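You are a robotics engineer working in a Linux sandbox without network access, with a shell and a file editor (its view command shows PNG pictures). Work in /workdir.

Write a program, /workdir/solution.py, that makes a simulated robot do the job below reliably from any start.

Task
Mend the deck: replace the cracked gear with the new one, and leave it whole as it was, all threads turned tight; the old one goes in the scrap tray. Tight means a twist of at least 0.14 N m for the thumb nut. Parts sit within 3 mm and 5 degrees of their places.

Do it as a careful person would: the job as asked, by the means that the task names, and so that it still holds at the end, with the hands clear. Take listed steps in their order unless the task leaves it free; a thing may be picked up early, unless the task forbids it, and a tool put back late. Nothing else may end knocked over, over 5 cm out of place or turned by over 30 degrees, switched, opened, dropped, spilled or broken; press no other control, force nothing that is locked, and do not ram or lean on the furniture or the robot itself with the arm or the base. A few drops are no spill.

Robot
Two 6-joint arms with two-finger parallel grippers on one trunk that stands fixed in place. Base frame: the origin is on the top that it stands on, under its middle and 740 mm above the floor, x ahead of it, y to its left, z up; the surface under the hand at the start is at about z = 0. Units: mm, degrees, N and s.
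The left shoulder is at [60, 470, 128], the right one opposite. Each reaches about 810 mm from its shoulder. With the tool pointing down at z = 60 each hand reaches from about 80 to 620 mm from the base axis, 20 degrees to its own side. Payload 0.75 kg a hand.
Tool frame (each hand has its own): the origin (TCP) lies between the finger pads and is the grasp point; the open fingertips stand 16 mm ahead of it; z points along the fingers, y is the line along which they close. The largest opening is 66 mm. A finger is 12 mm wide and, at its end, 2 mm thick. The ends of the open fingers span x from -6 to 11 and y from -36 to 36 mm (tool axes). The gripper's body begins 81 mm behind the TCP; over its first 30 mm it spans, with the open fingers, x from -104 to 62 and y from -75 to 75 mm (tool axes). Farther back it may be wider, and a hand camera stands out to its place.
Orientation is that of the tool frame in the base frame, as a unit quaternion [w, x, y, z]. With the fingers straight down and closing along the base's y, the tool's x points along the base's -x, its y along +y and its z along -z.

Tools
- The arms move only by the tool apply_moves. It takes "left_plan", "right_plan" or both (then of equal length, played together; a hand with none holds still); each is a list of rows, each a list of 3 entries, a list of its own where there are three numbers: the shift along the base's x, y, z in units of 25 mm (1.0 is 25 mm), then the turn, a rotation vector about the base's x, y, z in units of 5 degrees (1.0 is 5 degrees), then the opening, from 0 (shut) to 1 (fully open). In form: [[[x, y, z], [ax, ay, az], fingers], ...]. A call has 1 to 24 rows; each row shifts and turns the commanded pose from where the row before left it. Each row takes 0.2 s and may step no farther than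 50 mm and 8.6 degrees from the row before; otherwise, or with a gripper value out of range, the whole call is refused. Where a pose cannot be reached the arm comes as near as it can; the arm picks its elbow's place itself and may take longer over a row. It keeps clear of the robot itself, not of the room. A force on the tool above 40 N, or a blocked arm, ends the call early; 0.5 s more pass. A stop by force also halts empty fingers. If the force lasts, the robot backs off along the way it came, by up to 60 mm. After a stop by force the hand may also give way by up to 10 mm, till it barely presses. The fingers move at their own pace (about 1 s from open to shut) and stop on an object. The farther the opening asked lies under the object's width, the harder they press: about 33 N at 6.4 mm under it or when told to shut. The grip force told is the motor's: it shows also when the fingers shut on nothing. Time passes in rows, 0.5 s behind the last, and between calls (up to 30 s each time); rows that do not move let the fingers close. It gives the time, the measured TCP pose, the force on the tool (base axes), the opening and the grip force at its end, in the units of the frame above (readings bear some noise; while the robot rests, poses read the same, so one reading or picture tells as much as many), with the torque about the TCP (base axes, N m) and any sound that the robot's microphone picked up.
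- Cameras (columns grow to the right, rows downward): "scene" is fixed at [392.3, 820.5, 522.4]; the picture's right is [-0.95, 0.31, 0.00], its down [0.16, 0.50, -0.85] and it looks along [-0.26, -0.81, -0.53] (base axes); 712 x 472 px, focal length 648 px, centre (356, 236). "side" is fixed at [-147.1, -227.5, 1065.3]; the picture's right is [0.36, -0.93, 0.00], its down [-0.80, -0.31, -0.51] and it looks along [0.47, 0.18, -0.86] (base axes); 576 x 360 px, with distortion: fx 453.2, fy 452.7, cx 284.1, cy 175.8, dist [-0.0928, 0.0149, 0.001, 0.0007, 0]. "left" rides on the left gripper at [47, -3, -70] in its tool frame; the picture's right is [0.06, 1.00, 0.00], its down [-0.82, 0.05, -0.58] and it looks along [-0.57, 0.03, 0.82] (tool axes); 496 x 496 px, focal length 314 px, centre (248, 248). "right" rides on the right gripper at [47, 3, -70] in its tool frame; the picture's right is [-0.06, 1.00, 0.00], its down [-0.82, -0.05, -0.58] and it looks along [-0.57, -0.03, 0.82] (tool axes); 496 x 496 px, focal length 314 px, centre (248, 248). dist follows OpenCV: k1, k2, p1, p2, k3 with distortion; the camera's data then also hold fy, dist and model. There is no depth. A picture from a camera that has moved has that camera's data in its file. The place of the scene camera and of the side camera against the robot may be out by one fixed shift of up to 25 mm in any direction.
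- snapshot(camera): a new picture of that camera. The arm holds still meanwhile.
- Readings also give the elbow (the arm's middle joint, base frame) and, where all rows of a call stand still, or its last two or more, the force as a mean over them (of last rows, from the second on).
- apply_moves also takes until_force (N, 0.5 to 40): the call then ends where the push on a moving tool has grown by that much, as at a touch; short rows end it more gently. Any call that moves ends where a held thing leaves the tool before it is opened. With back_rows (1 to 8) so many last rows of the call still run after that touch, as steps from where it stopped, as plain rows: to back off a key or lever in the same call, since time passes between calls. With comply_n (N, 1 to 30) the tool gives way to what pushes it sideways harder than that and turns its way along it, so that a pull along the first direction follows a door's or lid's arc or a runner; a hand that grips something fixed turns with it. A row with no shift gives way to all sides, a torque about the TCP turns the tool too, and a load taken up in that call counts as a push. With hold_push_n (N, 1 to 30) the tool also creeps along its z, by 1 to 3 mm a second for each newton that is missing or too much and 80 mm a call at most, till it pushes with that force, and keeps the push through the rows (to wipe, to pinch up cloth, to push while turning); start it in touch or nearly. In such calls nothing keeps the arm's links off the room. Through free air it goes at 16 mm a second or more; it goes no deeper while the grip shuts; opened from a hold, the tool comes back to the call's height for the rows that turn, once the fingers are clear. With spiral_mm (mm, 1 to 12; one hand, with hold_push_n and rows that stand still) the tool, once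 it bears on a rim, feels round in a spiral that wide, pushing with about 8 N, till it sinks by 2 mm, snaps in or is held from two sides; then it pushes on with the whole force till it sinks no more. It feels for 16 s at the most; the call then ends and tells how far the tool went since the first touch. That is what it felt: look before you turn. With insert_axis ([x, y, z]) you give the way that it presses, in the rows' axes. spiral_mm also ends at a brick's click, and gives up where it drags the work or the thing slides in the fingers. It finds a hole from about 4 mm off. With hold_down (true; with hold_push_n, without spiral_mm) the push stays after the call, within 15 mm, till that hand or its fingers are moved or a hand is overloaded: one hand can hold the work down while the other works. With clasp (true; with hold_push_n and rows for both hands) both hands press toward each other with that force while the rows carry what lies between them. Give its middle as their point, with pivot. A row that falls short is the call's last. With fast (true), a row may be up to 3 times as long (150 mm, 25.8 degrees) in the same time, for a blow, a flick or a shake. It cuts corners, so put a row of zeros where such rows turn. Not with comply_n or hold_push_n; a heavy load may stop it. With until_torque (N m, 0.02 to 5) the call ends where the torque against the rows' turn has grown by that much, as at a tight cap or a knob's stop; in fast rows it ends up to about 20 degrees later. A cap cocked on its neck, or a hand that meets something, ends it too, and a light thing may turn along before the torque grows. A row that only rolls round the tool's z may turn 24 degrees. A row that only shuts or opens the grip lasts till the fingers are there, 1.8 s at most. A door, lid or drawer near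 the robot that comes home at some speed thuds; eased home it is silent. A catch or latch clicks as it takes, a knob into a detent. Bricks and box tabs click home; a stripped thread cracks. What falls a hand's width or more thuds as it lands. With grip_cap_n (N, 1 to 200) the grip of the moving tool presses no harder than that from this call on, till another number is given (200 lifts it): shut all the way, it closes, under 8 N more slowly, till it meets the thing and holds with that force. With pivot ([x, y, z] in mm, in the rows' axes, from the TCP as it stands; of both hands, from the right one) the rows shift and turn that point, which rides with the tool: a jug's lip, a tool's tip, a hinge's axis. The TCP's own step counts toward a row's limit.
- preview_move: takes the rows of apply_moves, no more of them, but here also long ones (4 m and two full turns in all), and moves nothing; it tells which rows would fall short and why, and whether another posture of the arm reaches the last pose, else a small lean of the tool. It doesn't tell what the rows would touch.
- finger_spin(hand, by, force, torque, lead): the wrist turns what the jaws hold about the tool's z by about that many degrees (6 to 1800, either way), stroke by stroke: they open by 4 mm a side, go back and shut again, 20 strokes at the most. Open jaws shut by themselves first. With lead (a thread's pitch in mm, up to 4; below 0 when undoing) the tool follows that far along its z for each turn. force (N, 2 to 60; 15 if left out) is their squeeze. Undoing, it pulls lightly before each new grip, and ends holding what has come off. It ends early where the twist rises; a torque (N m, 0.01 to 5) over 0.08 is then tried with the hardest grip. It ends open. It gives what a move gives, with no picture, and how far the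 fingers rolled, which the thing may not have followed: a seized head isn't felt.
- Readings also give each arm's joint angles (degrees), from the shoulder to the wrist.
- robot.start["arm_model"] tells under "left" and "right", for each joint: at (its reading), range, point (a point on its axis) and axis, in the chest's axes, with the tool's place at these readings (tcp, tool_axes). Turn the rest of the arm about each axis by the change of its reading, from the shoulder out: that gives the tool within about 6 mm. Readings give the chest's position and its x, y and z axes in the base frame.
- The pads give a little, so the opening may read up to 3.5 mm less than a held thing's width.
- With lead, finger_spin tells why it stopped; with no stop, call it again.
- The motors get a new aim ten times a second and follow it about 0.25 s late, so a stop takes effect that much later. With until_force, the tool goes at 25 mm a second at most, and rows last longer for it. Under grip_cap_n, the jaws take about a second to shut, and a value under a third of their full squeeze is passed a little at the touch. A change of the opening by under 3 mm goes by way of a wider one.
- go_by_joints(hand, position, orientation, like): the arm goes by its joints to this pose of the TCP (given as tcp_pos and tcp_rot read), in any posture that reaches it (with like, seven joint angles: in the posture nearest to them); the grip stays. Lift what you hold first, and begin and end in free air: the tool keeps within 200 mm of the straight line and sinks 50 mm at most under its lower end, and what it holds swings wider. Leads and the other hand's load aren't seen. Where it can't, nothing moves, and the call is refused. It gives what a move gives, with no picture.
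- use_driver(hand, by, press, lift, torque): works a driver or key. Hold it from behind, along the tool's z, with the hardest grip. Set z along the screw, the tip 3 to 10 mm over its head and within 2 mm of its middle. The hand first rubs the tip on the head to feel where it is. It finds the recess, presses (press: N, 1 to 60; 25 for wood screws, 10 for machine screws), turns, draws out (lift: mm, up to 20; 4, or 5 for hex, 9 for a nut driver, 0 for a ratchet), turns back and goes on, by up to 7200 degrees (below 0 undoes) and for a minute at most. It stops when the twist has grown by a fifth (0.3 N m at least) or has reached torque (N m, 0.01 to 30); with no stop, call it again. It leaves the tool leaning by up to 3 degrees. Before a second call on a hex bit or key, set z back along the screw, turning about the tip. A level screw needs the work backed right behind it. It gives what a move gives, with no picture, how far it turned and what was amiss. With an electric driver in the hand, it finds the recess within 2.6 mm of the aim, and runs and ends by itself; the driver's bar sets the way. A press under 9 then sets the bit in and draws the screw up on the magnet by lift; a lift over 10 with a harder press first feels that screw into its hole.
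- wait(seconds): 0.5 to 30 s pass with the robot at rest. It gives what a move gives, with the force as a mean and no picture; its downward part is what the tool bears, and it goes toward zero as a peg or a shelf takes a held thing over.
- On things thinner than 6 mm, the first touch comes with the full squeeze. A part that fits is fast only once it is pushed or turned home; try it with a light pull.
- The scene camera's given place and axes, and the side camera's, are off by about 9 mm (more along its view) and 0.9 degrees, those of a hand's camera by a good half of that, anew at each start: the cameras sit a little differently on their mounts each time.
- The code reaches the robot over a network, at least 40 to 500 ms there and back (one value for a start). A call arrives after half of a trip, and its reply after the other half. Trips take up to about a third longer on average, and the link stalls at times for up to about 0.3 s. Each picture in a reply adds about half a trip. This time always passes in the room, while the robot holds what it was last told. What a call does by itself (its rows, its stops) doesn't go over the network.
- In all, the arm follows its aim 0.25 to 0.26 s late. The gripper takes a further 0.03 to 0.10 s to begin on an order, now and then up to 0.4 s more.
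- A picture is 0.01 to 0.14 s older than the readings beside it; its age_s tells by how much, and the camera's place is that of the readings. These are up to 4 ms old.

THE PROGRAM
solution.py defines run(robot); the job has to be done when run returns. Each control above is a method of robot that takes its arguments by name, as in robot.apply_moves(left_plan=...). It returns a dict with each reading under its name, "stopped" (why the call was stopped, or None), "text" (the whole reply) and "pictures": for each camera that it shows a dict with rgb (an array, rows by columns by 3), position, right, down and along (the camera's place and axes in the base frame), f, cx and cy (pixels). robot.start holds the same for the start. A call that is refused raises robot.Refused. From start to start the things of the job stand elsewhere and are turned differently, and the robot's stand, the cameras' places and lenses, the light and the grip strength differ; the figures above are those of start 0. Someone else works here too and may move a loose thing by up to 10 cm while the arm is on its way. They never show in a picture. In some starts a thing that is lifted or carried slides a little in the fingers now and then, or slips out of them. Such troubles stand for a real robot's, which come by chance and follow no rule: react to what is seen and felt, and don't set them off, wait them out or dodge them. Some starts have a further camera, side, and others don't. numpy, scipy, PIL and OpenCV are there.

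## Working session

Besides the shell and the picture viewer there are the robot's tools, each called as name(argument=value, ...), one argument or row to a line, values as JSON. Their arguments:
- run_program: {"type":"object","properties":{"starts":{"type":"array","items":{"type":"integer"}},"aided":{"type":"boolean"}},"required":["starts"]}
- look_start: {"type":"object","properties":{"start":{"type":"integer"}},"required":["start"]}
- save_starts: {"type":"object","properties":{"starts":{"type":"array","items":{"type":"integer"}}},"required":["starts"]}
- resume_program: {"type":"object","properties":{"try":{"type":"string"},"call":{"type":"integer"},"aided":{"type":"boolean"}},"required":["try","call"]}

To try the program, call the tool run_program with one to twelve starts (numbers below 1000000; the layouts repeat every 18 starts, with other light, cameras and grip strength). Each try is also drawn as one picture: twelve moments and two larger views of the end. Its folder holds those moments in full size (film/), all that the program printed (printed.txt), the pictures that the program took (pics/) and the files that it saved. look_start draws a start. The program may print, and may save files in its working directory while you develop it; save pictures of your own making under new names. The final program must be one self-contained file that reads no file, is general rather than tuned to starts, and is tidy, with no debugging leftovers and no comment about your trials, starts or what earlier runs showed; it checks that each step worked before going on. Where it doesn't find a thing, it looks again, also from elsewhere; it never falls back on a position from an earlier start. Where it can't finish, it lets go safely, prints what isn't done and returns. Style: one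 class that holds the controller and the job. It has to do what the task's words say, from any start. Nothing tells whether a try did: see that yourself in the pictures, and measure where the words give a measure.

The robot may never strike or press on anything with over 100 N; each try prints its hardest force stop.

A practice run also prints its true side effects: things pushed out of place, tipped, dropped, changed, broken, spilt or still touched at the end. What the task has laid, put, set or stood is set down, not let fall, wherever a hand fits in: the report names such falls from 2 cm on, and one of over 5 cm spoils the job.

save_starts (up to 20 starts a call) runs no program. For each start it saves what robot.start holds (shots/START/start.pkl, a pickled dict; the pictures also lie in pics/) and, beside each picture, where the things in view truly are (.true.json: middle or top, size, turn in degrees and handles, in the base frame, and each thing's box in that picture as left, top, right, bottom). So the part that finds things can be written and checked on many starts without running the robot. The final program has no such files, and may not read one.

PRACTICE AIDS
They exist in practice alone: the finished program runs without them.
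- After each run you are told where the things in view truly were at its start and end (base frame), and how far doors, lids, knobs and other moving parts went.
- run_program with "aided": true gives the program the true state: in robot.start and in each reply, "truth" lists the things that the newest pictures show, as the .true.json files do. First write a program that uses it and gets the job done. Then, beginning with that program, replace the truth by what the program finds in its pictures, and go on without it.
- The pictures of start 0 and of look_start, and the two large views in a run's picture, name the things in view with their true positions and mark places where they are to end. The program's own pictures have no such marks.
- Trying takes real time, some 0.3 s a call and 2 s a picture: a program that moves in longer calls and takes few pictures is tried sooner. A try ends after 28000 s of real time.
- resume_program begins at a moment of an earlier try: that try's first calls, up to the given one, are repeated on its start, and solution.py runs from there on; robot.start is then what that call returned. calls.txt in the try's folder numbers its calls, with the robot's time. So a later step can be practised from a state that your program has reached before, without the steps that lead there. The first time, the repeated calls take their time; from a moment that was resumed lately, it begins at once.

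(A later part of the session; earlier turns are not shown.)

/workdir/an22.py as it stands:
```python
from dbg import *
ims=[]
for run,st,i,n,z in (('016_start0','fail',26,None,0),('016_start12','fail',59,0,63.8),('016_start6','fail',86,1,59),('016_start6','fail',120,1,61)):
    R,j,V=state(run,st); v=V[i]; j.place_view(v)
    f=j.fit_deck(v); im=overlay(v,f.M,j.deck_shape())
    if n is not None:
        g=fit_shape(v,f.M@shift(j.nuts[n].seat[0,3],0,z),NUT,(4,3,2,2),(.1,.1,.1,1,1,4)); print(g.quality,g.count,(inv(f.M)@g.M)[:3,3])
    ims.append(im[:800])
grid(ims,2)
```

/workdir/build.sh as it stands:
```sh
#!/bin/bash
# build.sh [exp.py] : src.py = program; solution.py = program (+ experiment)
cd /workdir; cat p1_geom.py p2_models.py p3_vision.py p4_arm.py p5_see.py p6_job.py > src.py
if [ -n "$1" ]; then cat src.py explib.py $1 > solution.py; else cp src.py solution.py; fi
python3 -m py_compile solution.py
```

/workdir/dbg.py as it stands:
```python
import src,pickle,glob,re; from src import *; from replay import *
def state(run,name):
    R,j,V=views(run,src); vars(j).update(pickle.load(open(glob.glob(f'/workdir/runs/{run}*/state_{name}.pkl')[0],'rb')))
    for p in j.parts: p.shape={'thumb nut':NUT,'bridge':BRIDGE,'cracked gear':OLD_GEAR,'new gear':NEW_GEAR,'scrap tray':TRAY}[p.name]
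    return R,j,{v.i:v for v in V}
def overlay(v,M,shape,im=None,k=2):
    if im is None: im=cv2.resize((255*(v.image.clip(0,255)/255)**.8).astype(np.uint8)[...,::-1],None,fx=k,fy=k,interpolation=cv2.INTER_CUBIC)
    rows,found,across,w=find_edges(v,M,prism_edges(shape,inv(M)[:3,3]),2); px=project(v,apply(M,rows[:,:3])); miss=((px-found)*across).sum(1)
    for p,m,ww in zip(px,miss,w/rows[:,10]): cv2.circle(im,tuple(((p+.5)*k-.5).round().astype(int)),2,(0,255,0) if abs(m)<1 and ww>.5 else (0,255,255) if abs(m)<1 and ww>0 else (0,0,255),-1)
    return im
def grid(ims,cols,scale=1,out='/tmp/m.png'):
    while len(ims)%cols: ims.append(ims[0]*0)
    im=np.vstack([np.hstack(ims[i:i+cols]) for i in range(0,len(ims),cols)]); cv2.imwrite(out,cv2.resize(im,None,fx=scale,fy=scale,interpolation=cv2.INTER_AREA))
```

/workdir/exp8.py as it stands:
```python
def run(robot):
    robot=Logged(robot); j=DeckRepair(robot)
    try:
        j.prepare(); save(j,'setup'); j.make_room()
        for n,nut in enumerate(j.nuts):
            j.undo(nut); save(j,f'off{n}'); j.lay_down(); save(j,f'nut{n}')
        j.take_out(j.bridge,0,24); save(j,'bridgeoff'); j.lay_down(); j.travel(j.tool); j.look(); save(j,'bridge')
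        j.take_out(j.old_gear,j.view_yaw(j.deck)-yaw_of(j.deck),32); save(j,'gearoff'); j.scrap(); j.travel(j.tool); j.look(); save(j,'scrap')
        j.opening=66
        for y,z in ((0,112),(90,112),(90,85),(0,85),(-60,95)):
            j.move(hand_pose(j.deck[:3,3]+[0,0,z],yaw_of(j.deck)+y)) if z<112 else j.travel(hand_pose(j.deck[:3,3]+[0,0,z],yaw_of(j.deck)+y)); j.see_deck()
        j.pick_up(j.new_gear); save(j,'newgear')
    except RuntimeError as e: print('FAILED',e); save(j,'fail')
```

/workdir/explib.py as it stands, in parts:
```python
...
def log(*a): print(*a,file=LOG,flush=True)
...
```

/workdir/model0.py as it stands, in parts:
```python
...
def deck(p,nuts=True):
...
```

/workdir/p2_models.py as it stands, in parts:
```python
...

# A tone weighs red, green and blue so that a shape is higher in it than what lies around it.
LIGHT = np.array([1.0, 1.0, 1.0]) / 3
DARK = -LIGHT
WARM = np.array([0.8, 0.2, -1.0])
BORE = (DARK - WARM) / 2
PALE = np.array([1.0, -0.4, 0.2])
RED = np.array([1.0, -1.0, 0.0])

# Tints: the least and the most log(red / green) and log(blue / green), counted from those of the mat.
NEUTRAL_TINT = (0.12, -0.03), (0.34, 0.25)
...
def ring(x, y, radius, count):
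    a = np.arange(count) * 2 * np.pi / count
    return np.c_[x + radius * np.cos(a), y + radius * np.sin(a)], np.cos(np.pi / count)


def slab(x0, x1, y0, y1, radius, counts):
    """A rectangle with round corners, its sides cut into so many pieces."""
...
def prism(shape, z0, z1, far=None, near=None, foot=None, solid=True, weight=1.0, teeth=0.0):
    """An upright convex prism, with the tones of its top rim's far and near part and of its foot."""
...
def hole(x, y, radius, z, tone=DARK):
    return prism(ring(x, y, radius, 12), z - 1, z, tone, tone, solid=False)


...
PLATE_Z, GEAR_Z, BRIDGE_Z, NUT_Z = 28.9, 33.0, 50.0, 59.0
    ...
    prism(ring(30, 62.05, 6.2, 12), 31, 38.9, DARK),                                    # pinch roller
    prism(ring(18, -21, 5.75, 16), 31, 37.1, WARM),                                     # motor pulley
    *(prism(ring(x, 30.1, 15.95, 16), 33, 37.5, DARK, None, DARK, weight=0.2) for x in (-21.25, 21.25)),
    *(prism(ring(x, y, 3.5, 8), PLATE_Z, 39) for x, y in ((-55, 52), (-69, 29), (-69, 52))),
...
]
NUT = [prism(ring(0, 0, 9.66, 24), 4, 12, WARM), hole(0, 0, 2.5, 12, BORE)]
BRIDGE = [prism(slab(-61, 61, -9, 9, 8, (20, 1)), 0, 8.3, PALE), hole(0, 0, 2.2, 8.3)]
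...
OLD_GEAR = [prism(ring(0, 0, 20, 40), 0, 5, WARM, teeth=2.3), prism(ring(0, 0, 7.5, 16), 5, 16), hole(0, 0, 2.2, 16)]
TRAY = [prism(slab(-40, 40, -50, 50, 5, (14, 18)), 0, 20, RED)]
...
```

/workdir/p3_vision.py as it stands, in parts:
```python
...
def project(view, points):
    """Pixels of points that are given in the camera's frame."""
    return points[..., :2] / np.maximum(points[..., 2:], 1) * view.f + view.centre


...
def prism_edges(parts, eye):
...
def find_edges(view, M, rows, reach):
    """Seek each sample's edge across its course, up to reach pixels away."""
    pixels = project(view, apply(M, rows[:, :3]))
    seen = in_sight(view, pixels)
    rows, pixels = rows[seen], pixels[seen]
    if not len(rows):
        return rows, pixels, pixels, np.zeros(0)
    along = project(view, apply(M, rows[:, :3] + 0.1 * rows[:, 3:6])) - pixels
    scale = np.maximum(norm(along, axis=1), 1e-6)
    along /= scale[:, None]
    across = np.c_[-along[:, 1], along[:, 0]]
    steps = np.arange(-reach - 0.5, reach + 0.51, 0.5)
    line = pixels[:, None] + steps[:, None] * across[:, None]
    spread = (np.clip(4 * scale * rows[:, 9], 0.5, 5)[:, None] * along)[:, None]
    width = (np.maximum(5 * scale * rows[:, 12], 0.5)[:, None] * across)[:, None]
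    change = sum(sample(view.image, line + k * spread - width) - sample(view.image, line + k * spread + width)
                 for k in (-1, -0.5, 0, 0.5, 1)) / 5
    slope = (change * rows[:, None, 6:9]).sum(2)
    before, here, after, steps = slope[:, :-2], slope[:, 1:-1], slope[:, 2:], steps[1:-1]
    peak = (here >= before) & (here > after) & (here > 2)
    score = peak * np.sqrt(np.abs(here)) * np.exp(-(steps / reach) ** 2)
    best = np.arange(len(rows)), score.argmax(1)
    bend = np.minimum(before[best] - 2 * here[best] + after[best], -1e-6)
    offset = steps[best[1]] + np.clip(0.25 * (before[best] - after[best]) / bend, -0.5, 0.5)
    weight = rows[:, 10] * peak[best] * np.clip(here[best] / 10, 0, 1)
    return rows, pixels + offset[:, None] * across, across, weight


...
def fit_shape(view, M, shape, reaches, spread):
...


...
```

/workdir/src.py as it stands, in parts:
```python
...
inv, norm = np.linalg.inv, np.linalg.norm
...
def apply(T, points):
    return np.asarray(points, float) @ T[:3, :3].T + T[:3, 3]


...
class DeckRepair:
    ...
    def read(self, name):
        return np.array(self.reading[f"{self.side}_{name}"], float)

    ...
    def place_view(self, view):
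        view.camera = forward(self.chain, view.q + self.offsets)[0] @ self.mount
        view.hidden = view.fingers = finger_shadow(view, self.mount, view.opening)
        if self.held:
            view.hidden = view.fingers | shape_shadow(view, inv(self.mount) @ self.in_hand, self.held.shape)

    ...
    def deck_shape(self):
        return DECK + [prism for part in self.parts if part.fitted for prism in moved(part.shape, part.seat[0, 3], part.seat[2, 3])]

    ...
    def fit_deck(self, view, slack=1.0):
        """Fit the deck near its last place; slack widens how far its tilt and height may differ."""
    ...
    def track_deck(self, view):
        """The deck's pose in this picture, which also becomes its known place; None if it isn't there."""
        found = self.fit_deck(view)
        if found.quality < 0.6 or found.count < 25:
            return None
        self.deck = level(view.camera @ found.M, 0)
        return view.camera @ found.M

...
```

View /tmp/m.png

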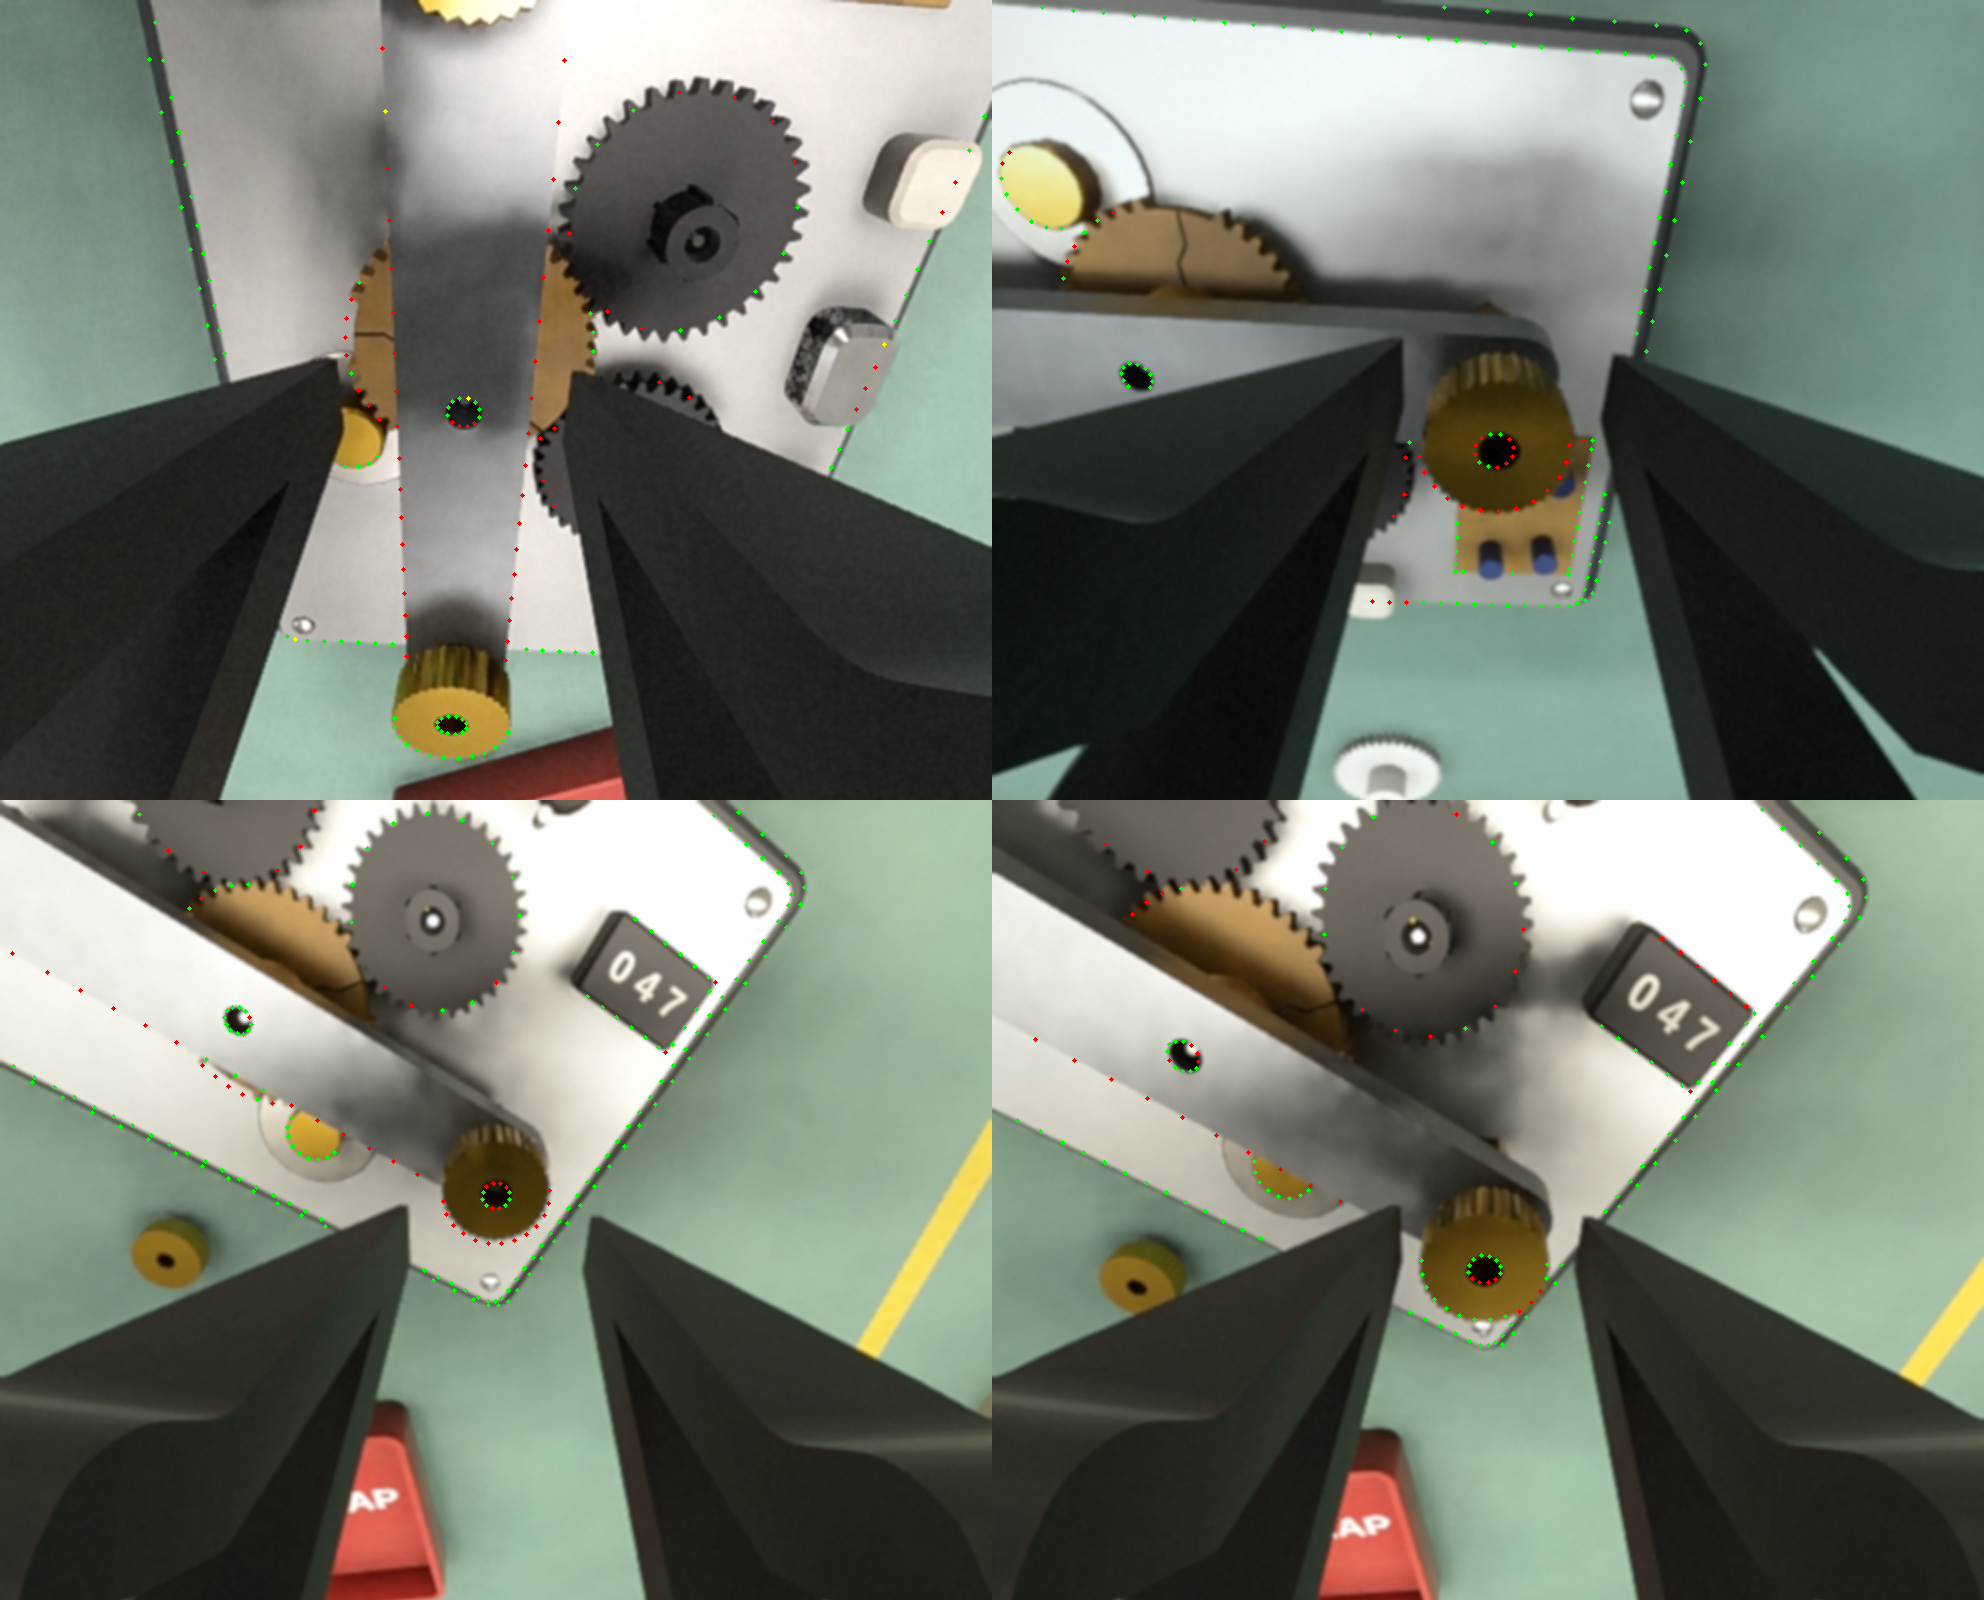

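```bash
cd /workdir && python3 - <<'E'
s=open('p2_models.py').read()
s=s.replace('''BORE = (DARK - WARM) / 2
PALE = np.array([1.0, -0.4, 0.2])
RED = np.array([1.0, -1.0, 0.0])
''','''RED = np.array([1.0, -1.0, 0.0])
ANY = np.zeros(3)
''').replace("# A tone weighs red, green and blue so that a shape is higher in it than what lies around it.","# A tone weighs red, green and blue so that a shape is higher in it than what lies around it; ANY takes each change.")
s=s.replace("4, 12, WARM), hole(0, 0, 2.5, 12, BORE)]","4, 12, ANY), hole(0, 0, 2.5, 12)]").replace("0, 8.3, PALE)","0, 8.3, ANY)").replace("0, 5, WARM, teeth","0, 5, ANY, teeth")
s=s.replace("prism(ring(x, 30.1, 15.95, 16), 33, 37.5, DARK, None, DARK, weight=0.2)","prism(ring(x, 30.1, 15.95, 32), 33, 37.5, DARK, weight=0.2, teeth=2.3)")
s=s.replace('''    prism(ring(18, -21, 5.75''','''    prism(slab(-9, 9, 56, 68, 3, (1, 1)), PLATE_Z, 39),                                 # heads
    prism(slab(-32, -20, 57, 67, 3, (1, 1)), PLATE_Z, 38),
    prism(ring(18, -21, 5.75''')
open('p2_models.py','w').write(s)
s=open('p3_vision.py').read()
s=s.replace("    slope = (change * rows[:, None, 6:9]).sum(2)\n","    slope = np.where(rows[:, 6:9].any(1)[:, None], (change * rows[:, None, 6:9]).sum(2), 0.7 * norm(change, axis=2))\n")
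open('p3_vision.py','w').write(s)
E
./build.sh; cat > an23.py <<'E'
from dbg import *
import collections
S=collections.defaultdict(list); Q=[]; Z=[]
for run in ('016_start0','016_start6','016_start12','016_start17'):
    R,j,V=state(run,'setup')
    for i,v in V.items():
        if i<14 or i>119 or (run.endswith('t6') and 70<i<86): continue
        if run.endswith('t6') and i>=86: j.nuts[0].fitted=False
        j.place_view(v); f=j.fit_deck(v)
        if f.quality<.4: continue
        D=j.track_deck(v); zs=[]
        for n in j.nuts:
            if n.fitted:
                g=fit_shape(v,f.M@n.seat,NUT,(4,3,2,2),(.1,.1,.1,1,1,4))
                if g.count>10:
                    n.seat[2,3]=(inv(f.M)@g.M)[2,3]; t=[t['centre'][2]-6 for t in R.log[i][2]['truth'] if t['name']=='thumb nut' and norm(np.array(t['centre'][:2])-(j.deck@n.seat)[:2,3])<25]
                    if t: Z.append((i,g.M[2,3],g.quality,n.seat[2,3]-t[0],t[0],*((inv(f.M)@g.M)[:2,3]-n.seat[:2,3])))
        f=j.fit_deck(v); Q.append(f.quality); sh=j.deck_shape()
        rows,found,across,w=find_edges(v,f.M,prism_edges(sh,inv(f.M)[:3,3]),2); P=apply(f.M,rows[:,:3]); miss=((found-project(v,P))*across).sum(1)
        for r,m,ww,p in zip(rows,miss,w,P):
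            S[(round(r[2] if r[2]<59 else 70,1),len(sh[int(r[11])].middle),*np.round(sh[int(r[11])].middle.mean(0)))].append((m*p[2]/v.f,abs(m)<1 and ww>0))
for k,a in S.items():
    a=np.array(a); print(np.array(k),len(a),'good %.2f'%a[:,1].mean(),'median mm %.2f'%np.median(a[:,0]))
print('quality',np.percentile(Q,[0,10,50,90])); Z=np.array(Z)
for lo,hi in ((0,95),(95,125),(125,300)):
    z=Z[(Z[:,1]>lo)&(Z[:,1]<hi)]; print(lo,len(z),'q',np.percentile(z[:,2],[0,10,50]),'z err',z[:,3].mean(),z[:,3].std(),'xy',z[:,5:].mean(0),z[:,5:].std(0))
E
python3 an23.py; python3 an22.py
```

```text
[ 28.9 136.    0.   14. ] 3730 good 0.98 median mm -0.03
[24.1 96.   0.  14. ] 1470 good 0.98 median mm 0.06
[ 30.6  36.  -62.   41. ] 1188 good 0.88 median mm 0.08
[40.4 24.  63.  42. ] 344 good 0.95 median mm 0.08
[38.9 12.  30.  62. ] 152 good 0.96 median mm 0.02
[ 37.1  16.   18.  -21. ] 257 good 0.92 median mm -0.01
[ 37.5  32.  -21.   30. ] 889 good 0.30 median mm 0.19
[37.5 32.  21.  30. ] 692 good 0.34 median mm 0.24
[ 70.  24. -52.  -0.] 641 good 0.64 median mm -0.22
[ 70.  12. -52.  -0.] 568 good 0.63 median mm 0.02
[70. 24. 52. -0.] 339 good 0.85 median mm -0.08
[70. 12. 52. -0.] 323 good 0.82 median mm -0.04
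[58.3 54.   0.  -0. ] 607 good 0.97 median mm 0.08
[58.3 12.  -0.  -0. ] 382 good 0.91 median mm -0.02
[38. 40. -0. -0.] 353 good 0.52 median mm -0.12
quality [0.62 0.72 0.88 0.94]
0 9 q [0.85 0.86 0.92] z err 0.6145720910921947 0.24092096294862358 xy [-0.28  0.55] [0.15 0.46]
95 29 q [0.77 0.92 1.  ] z err 0.7426832916109398 0.5011915575183299 xy [-0.38  0.42] [0.24 0.39]
125 36 q [0.63 0.83 0.95] z err 0.6030330052517883 0.7613810924938413 xy [-0.16 -0.19] [0.25 0.24]
0.8453344097137452 21.13336024284363 [-52.62  -0.72  64.53]
0.936806092898051 23.420152322451273 [51.84  0.26 59.12]
0.9230769230769231 24.0 [51.68  0.47 61.64]
```

```bash
cd /workdir && ls && wc -l p*_*.py explib.py exp8.py
```

```text
__pycache__
an1.py
an10.py
an11.py
an12.py
an13.py
an14.py
an15.py
an16.py
an17.py
an18.py
an19.py
an2.py
an20.py
an21.py
an22.py
an23.py
an3.py
an4.py
an5.py
an6.py
an7.py
an8.py
an9.py
build.sh
bundle.py
dbg.py
devlib.py
exp1.py
exp2.py
exp3.py
exp4.py
exp5.py
exp6.py
exp7.py
exp8.py
exp9.py
explib.py
fingers.pkl
model0.py
mont.py
old
p1_geom.py
p2_models.py
p3_vision.py
p4_arm.py
p5_see.py
p6_job.py
pics
poses0.pkl
poses1.pkl
poses2.pkl
replay.py
runs
s8.pkl
shots
solution.py
src.py
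start0
summ.py
summ.txt
vis.py
  124 p1_geom.py
   85 p2_models.py
  175 p3_vision.py
  192 p4_arm.py
  164 p5_see.py
  286 p6_job.py
   45 explib.py
   13 exp8.py
 1084 total
```

```bash
cd /workdir && cat p1_geom.py p2_models.py
```

```text
"""Mend the tape deck: swap its cracked idler gear for the new one.

One arm does the job, guided by its own camera. The camera's place on the hand is measured
from the fingers' outline and the joints' offsets from pictures of the deck. Parts are located
by fitting edge models to the pictures. Units are mm and degrees; poses are 4 x 4 matrices.
"""
from types import SimpleNamespace

import cv2
import numpy as np
from scipy.spatial.transform import Rotation

inv, norm = np.linalg.inv, np.linalg.norm


# ---------------------------------------------------------------- geometry

def pose(R=None, p=(0, 0, 0)):
    T = np.eye(4)
    T[:3, 3] = p
    if R is not None:
        T[:3, :3] = R
    return T


def shift(x=0.0, y=0.0, z=0.0):
    return pose(None, (x, y, z))


def rot(v):
    return cv2.Rodrigues(np.radians(np.asarray(v, float)))[0]


def rotvec(T):
    return Rotation.from_matrix(T[:3, :3]).as_rotvec(degrees=True)


def nudge(v):
    """The pose given by a rotation vector and a shift."""
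    return pose(rot(v[:3]), v[3:])


def apply(T, points):
    return np.asarray(points, float) @ T[:3, :3].T + T[:3, 3]


def gap(T, goal):
    """The shift and the turn that lead from one pose to another, in the base's axes."""
    return np.r_[goal[:3, 3] - T[:3, 3], rotvec(goal[:3, :3] @ T[:3, :3].T)]


def wrap(angle):
    return (angle + 180) % 360 - 180


def heading(v):
    return np.degrees(np.arctan2(v[1], v[0]))


def unit(angle):
    return np.array([np.cos(np.radians(angle)), np.sin(np.radians(angle)), 0.0])


def standing(p, yaw=0.0):
    return pose(rot([0, 0, yaw]), p)


def yaw_of(T):
    return heading(T[:3, 0])


def level(T, z=None):
    """The pose without its tilt, and at height z if that is given."""
    return standing([*T[:2, 3], T[2, 3] if z is None else z], yaw_of(T))


FLIP = pose(np.diag([-1.0, 1.0, -1.0]))


def hand_pose(p, yaw, lean=(0, 0, 0)):
    """Fingers down with the camera looking toward yaw, then leant by a rotation vector."""
    return pose(rot(lean) @ rot([0, 0, yaw]), p) @ FLIP


def yaw_and_lean(T):
    axis = np.cross([0, 0, -1], T[:3, 2])
    lean = axis * np.degrees(np.arctan2(norm(axis), -T[2, 2])) / max(norm(axis), 1e-9)
    return heading(-rot(-lean) @ T[:3, 0]), lean


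def minimise(misses, v, rounds=6):
    """Gauss-Newton on scaled misses; the later rounds discount the large ones."""
    for k in range(rounds):
        miss = misses(v)
        J = np.transpose([(misses(v + 0.01 * step) - miss) / 0.01 for step in np.eye(len(v))])
        trust = 1 / (1 + (miss / 3) ** 2) if k > 1 else np.ones(len(miss))
        v = v - np.linalg.solve(J.T @ (J * trust[:, None]) + 1e-6 * np.eye(len(v)), J.T @ (trust * miss))
    return v


def forward(chain, q):
    """The tool's pose at these joint angles, and its Jacobian."""
    T, axes, points = np.eye(4), [], []
    for axis, point, angle in zip(chain.axes, chain.points, q - chain.at):
        axes.append(T[:3, :3] @ axis)
        points.append(apply(T, point))
        R = rot(axis * angle)
        T = T @ pose(R, point - R @ point)
    T = T @ chain.tool
    return T, np.vstack([np.radians(np.cross(axes, T[:3, 3] - points)).T, np.transpose(axes)])


def inverse(chain, goal, q):
    """The joint angles near q that bring the tool to the goal."""
    for _ in range(25):
        T, J = forward(chain, q)
        miss = gap(T, goal)
        if np.abs(miss).max() < 0.003:
            break
        step = np.linalg.solve(J.T @ J + 1e-4 * np.eye(6), J.T @ miss)
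        q = q + step * min(1, 20 / np.abs(step).max())
    return q


# ---------------------------------------------------------------- shapes of the things

# A tone weighs red, green and blue so that a shape is higher in it than what lies around it; ANY takes each change.
LIGHT = np.array([1.0, 1.0, 1.0]) / 3
DARK = -LIGHT
WARM = np.array([0.8, 0.2, -1.0])
RED = np.array([1.0, -1.0, 0.0])
ANY = np.zeros(3)

# Tints: the least and the most log(red / green) and log(blue / green), counted from those of the mat.
NEUTRAL_TINT = (0.12, -0.03), (0.34, 0.25)
YELLOW_TINT = (0.2, -2.0), (0.8, -0.15)
RED_TINT = (0.6, -0.3), (3.0, 0.3)


def ring(x, y, radius, count):
    a = np.arange(count) * 2 * np.pi / count
    return np.c_[x + radius * np.cos(a), y + radius * np.sin(a)], np.cos(np.pi / count)


def slab(x0, x1, y0, y1, radius, counts):
    """A rectangle with round corners, its sides cut into so many pieces."""
    centres = np.array([(x1, y1), (x0, y1), (x0, y0), (x1, y0)]) + radius * np.array([(-1, -1), (1, -1), (1, 1), (-1, 1)])
    outline = []
    for k in range(4):
        a = np.radians(90 * k + np.linspace(0, 90, 4 if radius > 1 else 2))
        arc = radius * np.c_[np.cos(a), np.sin(a)]
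        side = np.linspace(centres[k], centres[(k + 1) % 4], counts[k % 2] + 1)[1:-1]
        outline += [centres[k] + arc, side + arc[-1]]
    return np.vstack(outline), 1.0


def prism(shape, z0, z1, far=None, near=None, foot=None, solid=True, weight=1.0, teeth=0.0):
    """An upright convex prism, with the tones of its top rim's far and near part and of its foot."""
    outline, inset = shape
    side = np.roll(outline, -1, 0) - outline
    length = norm(side, axis=1)
    along = side / length[:, None]
    normal = np.c_[along[:, 1], -along[:, 0]]
    centre = outline.mean(0)
    middle = centre + (outline + side / 2 - centre) / inset
    return SimpleNamespace(middle=middle, along=along, normal=normal, length=length, z0=z0, z1=z1,
                           offset=(middle * normal).sum(1), tones=(far, near, foot), solid=solid, weight=weight,
                           teeth=teeth)


def hole(x, y, radius, z, tone=DARK):
    return prism(ring(x, y, radius, 12), z - 1, z, tone, tone, solid=False)


def moved(parts, x, z):
    """The same prisms shifted along x and z."""
    return [SimpleNamespace(**{**vars(p), "middle": p.middle + [x, 0], "offset": p.offset + x * p.normal[:, 0],
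                               "z0": p.z0 + z, "z1": p.z1 + z}) for p in parts]


# The deck's frame: origin on the bench under the gear's shaft, x along the bridge, y toward the reels.
STUD_X = 52.0
PLATE_Z, GEAR_Z, BRIDGE_Z, NUT_Z = 28.9, 33.0, 50.0, 59.0
DECK = [
    prism(slab(-81.1, 81.1, -43.9, 72.15, 4, (36, 26)), 27, PLATE_Z, LIGHT, LIGHT),     # plate
    prism(slab(-85.2, 85.2, -48.0, 76.2, 6, (24, 18)), 2, 24.1, DARK),                  # case
    prism(slab(-75.9, -48.35, 22.4, 59.85, 0.05, (7, 9)), PLATE_Z, 30.6, WARM, WARM),   # circuit board
    prism(slab(51.5, 73.7, 34.4, 49.8, 0.05, (6, 4)), PLATE_Z, 40.45, DARK),            # counter
    prism(ring(30, 62.05, 6.2, 12), 31, 38.9, DARK),                                    # pinch roller
    prism(slab(-9, 9, 56, 68, 3, (1, 1)), PLATE_Z, 39),                                 # heads
    prism(slab(-32, -20, 57, 67, 3, (1, 1)), PLATE_Z, 38),
    prism(ring(18, -21, 5.75, 16), 31, 37.1, WARM),                                     # motor pulley
    *(prism(ring(x, 30.1, 15.95, 32), 33, 37.5, DARK, weight=0.2, teeth=2.3) for x in (-21.25, 21.25)),
    *(prism(ring(x, y, 3.5, 8), PLATE_Z, 39) for x, y in ((-55, 52), (-69, 29), (-69, 52))),
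    *(prism(ring(x, 0, 5, 8), PLATE_Z, BRIDGE_Z) for x in (-STUD_X, STUD_X)),           # pillars
]
NUT = [prism(ring(0, 0, 9.66, 24), 4, 12, ANY), hole(0, 0, 2.5, 12)]
BRIDGE = [prism(slab(-61, 61, -9, 9, 8, (20, 1)), 0, 8.3, ANY), hole(0, 0, 2.2, 8.3)]
NEW_GEAR = [prism(ring(0, 0, 20, 40), 0, 5, LIGHT, LIGHT, teeth=2.3), prism(ring(0, 0, 7.5, 16), 5, 16), hole(0, 0, 2.2, 16)]
OLD_GEAR = [prism(ring(0, 0, 20, 40), 0, 5, ANY, teeth=2.3), prism(ring(0, 0, 7.5, 16), 5, 16), hole(0, 0, 2.2, 16)]
TRAY = [prism(slab(-40, 40, -50, 50, 5, (14, 18)), 0, 20, RED)]
TRAY_FLOOR = 4.0

# Straight edges of a finger's outline in the tool's frame, y from its inner face: ends, samples.
FINGER_EDGES = [((15.56, 17.63, -20), (8.28, 2, 15.82), 14),
                ((8.28, 0, 15.82), (-1.54, 0, 15.82), 6),
                ((-1.54, 0, 15.82), (-20, 5.18, -35), 20)]
```

```bash
cd /workdir && cat p3_vision.py
```

```text
# ---------------------------------------------------------------- fitting shapes to pictures

def camera_pose(picture):
    axes = np.array([picture["right"], picture["down"], picture["along"]]).T
    return pose(Rotation.from_matrix(axes).as_matrix(), picture["position"])


def make_view(picture):
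    rgb = picture["rgb"]
    return SimpleNamespace(image=cv2.GaussianBlur(rgb.astype(np.float32), (0, 0), 0.7), f=picture["f"],
                           centre=np.array([picture["cx"], picture["cy"]]) - 0.5,
                           hidden=np.zeros(rgb.shape[:2], bool))


def project(view, points):
    """Pixels of points that are given in the camera's frame."""
    return points[..., :2] / np.maximum(points[..., 2:], 1) * view.f + view.centre


def sample(image, pixels):
    pixels = pixels.astype(np.float32)
    return cv2.remap(image, pixels[..., 0], pixels[..., 1], cv2.INTER_LINEAR, borderMode=cv2.BORDER_REPLICATE)


def in_sight(view, pixels):
    size = np.array(view.hidden.shape[::-1])
    at = np.clip(pixels.round().astype(int), 0, size - 1)
    return ((pixels > 3) & (pixels < size - 4)).all(-1) & ~view.hidden[at[..., 1], at[..., 0]]


def hidden_by(part, eye, points):
    """Which points lie behind this prism as seen from the eye."""
    planes = np.vstack([np.c_[part.normal, 0 * part.offset], [[0, 0, 1], [0, 0, -1]]])
    room = np.r_[part.offset + 1.0, part.z1, -part.z0] - planes @ eye
    run = (points - eye) @ planes.T
    t = room / np.where(run == 0, 1e-9, run)
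    return np.where(run < 0, t, 0).max(1) < np.minimum(np.where(run >= 0, t, 1).min(1), 0.998)


def prism_edges(parts, eye):
    """The edge samples that the eye sees; rows of point, tangent, tone, length, weight, part and depth of teeth."""
    rows = []
    for k, part in enumerate(parts):
        faces = part.normal @ eye[:2] > part.offset
        for tone, chosen, z in zip(part.tones, (~faces, faces, faces), (part.z1, part.z1, part.z0)):
            if tone is not None:
                one = np.ones(chosen.sum())
                rows.append(np.c_[part.middle[chosen], z * one, part.along[chosen], 0 * one,
                                  np.outer(one, tone), part.length[chosen], part.weight * one, k * one, part.teeth * one])
    rows = np.vstack(rows)
    for k, part in enumerate(parts):
        if part.solid:
            rows = rows[(rows[:, 11] == k) | ~hidden_by(part, eye, rows[:, :3])]
    return rows


def finger_edges(opening):
    rows = []
    for side in (1, -1):
        for a, b, count in FINGER_EDGES:
            a, b = ((np.array(end) + [0, opening / 2, 0]) * [1, side, 1] for end in (a, b))
            length = norm(b - a)
            for point in np.linspace(a, b, count + 2)[1:-1]:
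                rows.append(np.r_[point, side * (b - a) / length, DARK, 1.0, 1.0, 0, 0])
    return np.array(rows)


def find_edges(view, M, rows, reach):
    """Seek each sample's edge across its course, up to reach pixels away."""
    pixels = project(view, apply(M, rows[:, :3]))
    seen = in_sight(view, pixels)
    rows, pixels = rows[seen], pixels[seen]
    if not len(rows):
        return rows, pixels, pixels, np.zeros(0)
    along = project(view, apply(M, rows[:, :3] + 0.1 * rows[:, 3:6])) - pixels
    scale = np.maximum(norm(along, axis=1), 1e-6)
    along /= scale[:, None]
    across = np.c_[-along[:, 1], along[:, 0]]
    steps = np.arange(-reach - 0.5, reach + 0.51, 0.5)
    line = pixels[:, None] + steps[:, None] * across[:, None]
    spread = (np.clip(4 * scale * rows[:, 9], 0.5, 5)[:, None] * along)[:, None]
    width = (np.maximum(5 * scale * rows[:, 12], 0.5)[:, None] * across)[:, None]
    change = sum(sample(view.image, line + k * spread - width) - sample(view.image, line + k * spread + width)
                 for k in (-1, -0.5, 0, 0.5, 1)) / 5
    slope = np.where(rows[:, 6:9].any(1)[:, None], (change * rows[:, None, 6:9]).sum(2), 0.7 * norm(change, axis=2))
    before, here, after, steps = slope[:, :-2], slope[:, 1:-1], slope[:, 2:], steps[1:-1]
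    peak = (here >= before) & (here > after) & (here > 2)
    score = peak * np.sqrt(np.abs(here)) * np.exp(-(steps / reach) ** 2)
    best = np.arange(len(rows)), score.argmax(1)
    bend = np.minimum(before[best] - 2 * here[best] + after[best], -1e-6)
    offset = steps[best[1]] + np.clip(0.25 * (before[best] - after[best]) / bend, -0.5, 0.5)
    weight = rows[:, 10] * peak[best] * np.clip(here[best] / 10, 0, 1)
    return rows, pixels + offset[:, None] * across, across, weight


def fit(view, M, edges, reaches, spread):
    """Fit a pose in the camera's frame to the picture, starting from M.

    edges gives the samples for an eye; spread is how far the pose may turn and shift in its own axes.
    """
    start, prior = M, np.diag(1 / np.square(spread, dtype=float))
    for reach in reaches:
        rows, found, across, weight = find_edges(view, M, edges(inv(M)[:3, 3]), reach)
        if len(rows) < 8:
            return SimpleNamespace(M=start, quality=0.0, count=0, error=np.asarray(spread, float))
        tolerance = max(0.4, reach / 4)
        for _ in range(4):
            seen = apply(M, rows[:, :3])
            miss = ((project(view, seen) - found) * across).sum(1)
            pull = np.c_[across, -(across * seen[:, :2]).sum(1) / seen[:, 2]] * view.f / seen[:, 2:] @ M[:3, :3]
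            J = np.c_[np.radians(np.cross(rows[:, :3], pull)), pull]
            trust = weight / (1 + (miss / tolerance) ** 2) ** 2 / tolerance ** 2
            away = inv(start) @ M
            stiffness = J.T @ (J * trust[:, None]) + prior
            M = M @ nudge(-np.linalg.solve(stiffness, J.T @ (trust * miss) + prior @ np.r_[rotvec(away), away[:3, 3]]))
    good = (np.abs(miss) < 1) * weight
    return SimpleNamespace(M=M, quality=good.sum() / rows[:, 10].sum(), count=good.sum(),
                           error=np.sqrt(np.diag(inv(stiffness))))


def fit_shape(view, M, shape, reaches, spread):
    return fit(view, M, lambda eye: prism_edges(shape, eye), reaches, spread)


def finger_shadow(view, mount, opening):
    """The pixels that the fingers cover."""
    mask = np.zeros(view.hidden.shape, np.uint8)
    outline = np.array([(15.6, 80, -20), (15.6, 17.6, -20), (8.3, 2, 15.8), (8.3, 0, 15.8), (-1.5, 0, 15.8),
                        (-26, 6.8, -52), (-26, 80, -52)]) + [0, opening / 2, 0]
    for side in (1, -1):
        corners = project(view, apply(inv(mount), outline * [1, side, 1]))
        cv2.fillPoly(mask, [corners.round().astype(np.int32)], 1)
    return cv2.dilate(mask, np.ones((7, 7), np.uint8)) > 0


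def shape_shadow(view, M, shape):
    """The pixels that a shape covers at this pose in the camera's frame."""
    mask = np.zeros(view.hidden.shape, np.uint8)
    for part in shape:
        corners = np.vstack([np.c_[part.middle, np.full(len(part.middle), z)] for z in (part.z0, part.z1)])
        cv2.fillConvexPoly(mask, cv2.convexHull(project(view, apply(M, corners)).round().astype(np.int32)), 1)
    return cv2.dilate(mask, np.ones((13, 13), np.uint8)) > 0


def outside(part, yaw, points):
    """How far these points of a level plane lie outside a prism that is turned by yaw."""
    return (points @ (part.normal @ rot([0, 0, yaw])[:2, :2].T).T - part.offset).max(-1)


def square_grid(reach, step):
    return np.dstack(np.meshgrid(*[np.arange(-int(reach / step), int(reach / step) + 1) * step] * 2, indexing="ij"))


def share(mask, zone):
    """For each cell, the share of a zone around it that lies in the mask."""
    return cv2.filter2D(mask.astype(np.float32), -1, (zone / zone.sum()).astype(np.float32), borderType=cv2.BORDER_CONSTANT)


def chroma(image):
    return np.log((image[..., ::2] + 4) / (image[..., 1:2] + 4))


def from_above(view, xs, ys, z):
    """The picture laid on a level plane (rows along x, columns along y), and where it shows that plane."""
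    points = apply(inv(view.camera), np.dstack([*np.meshgrid(xs, ys, indexing="ij"), np.full((len(xs), len(ys)), z)]))
    pixels = project(view, points)
    return sample(view.image, pixels), in_sight(view, pixels) & (points[..., 2] > 20)




def clearance(free):
    """For each cell of a map, how many mm it lies from the nearest one that isn't free."""
    return cv2.distanceTransform(np.pad(free, 1).astype(np.uint8), cv2.DIST_L2, 5)[1:-1, 1:-1] * CELL
```

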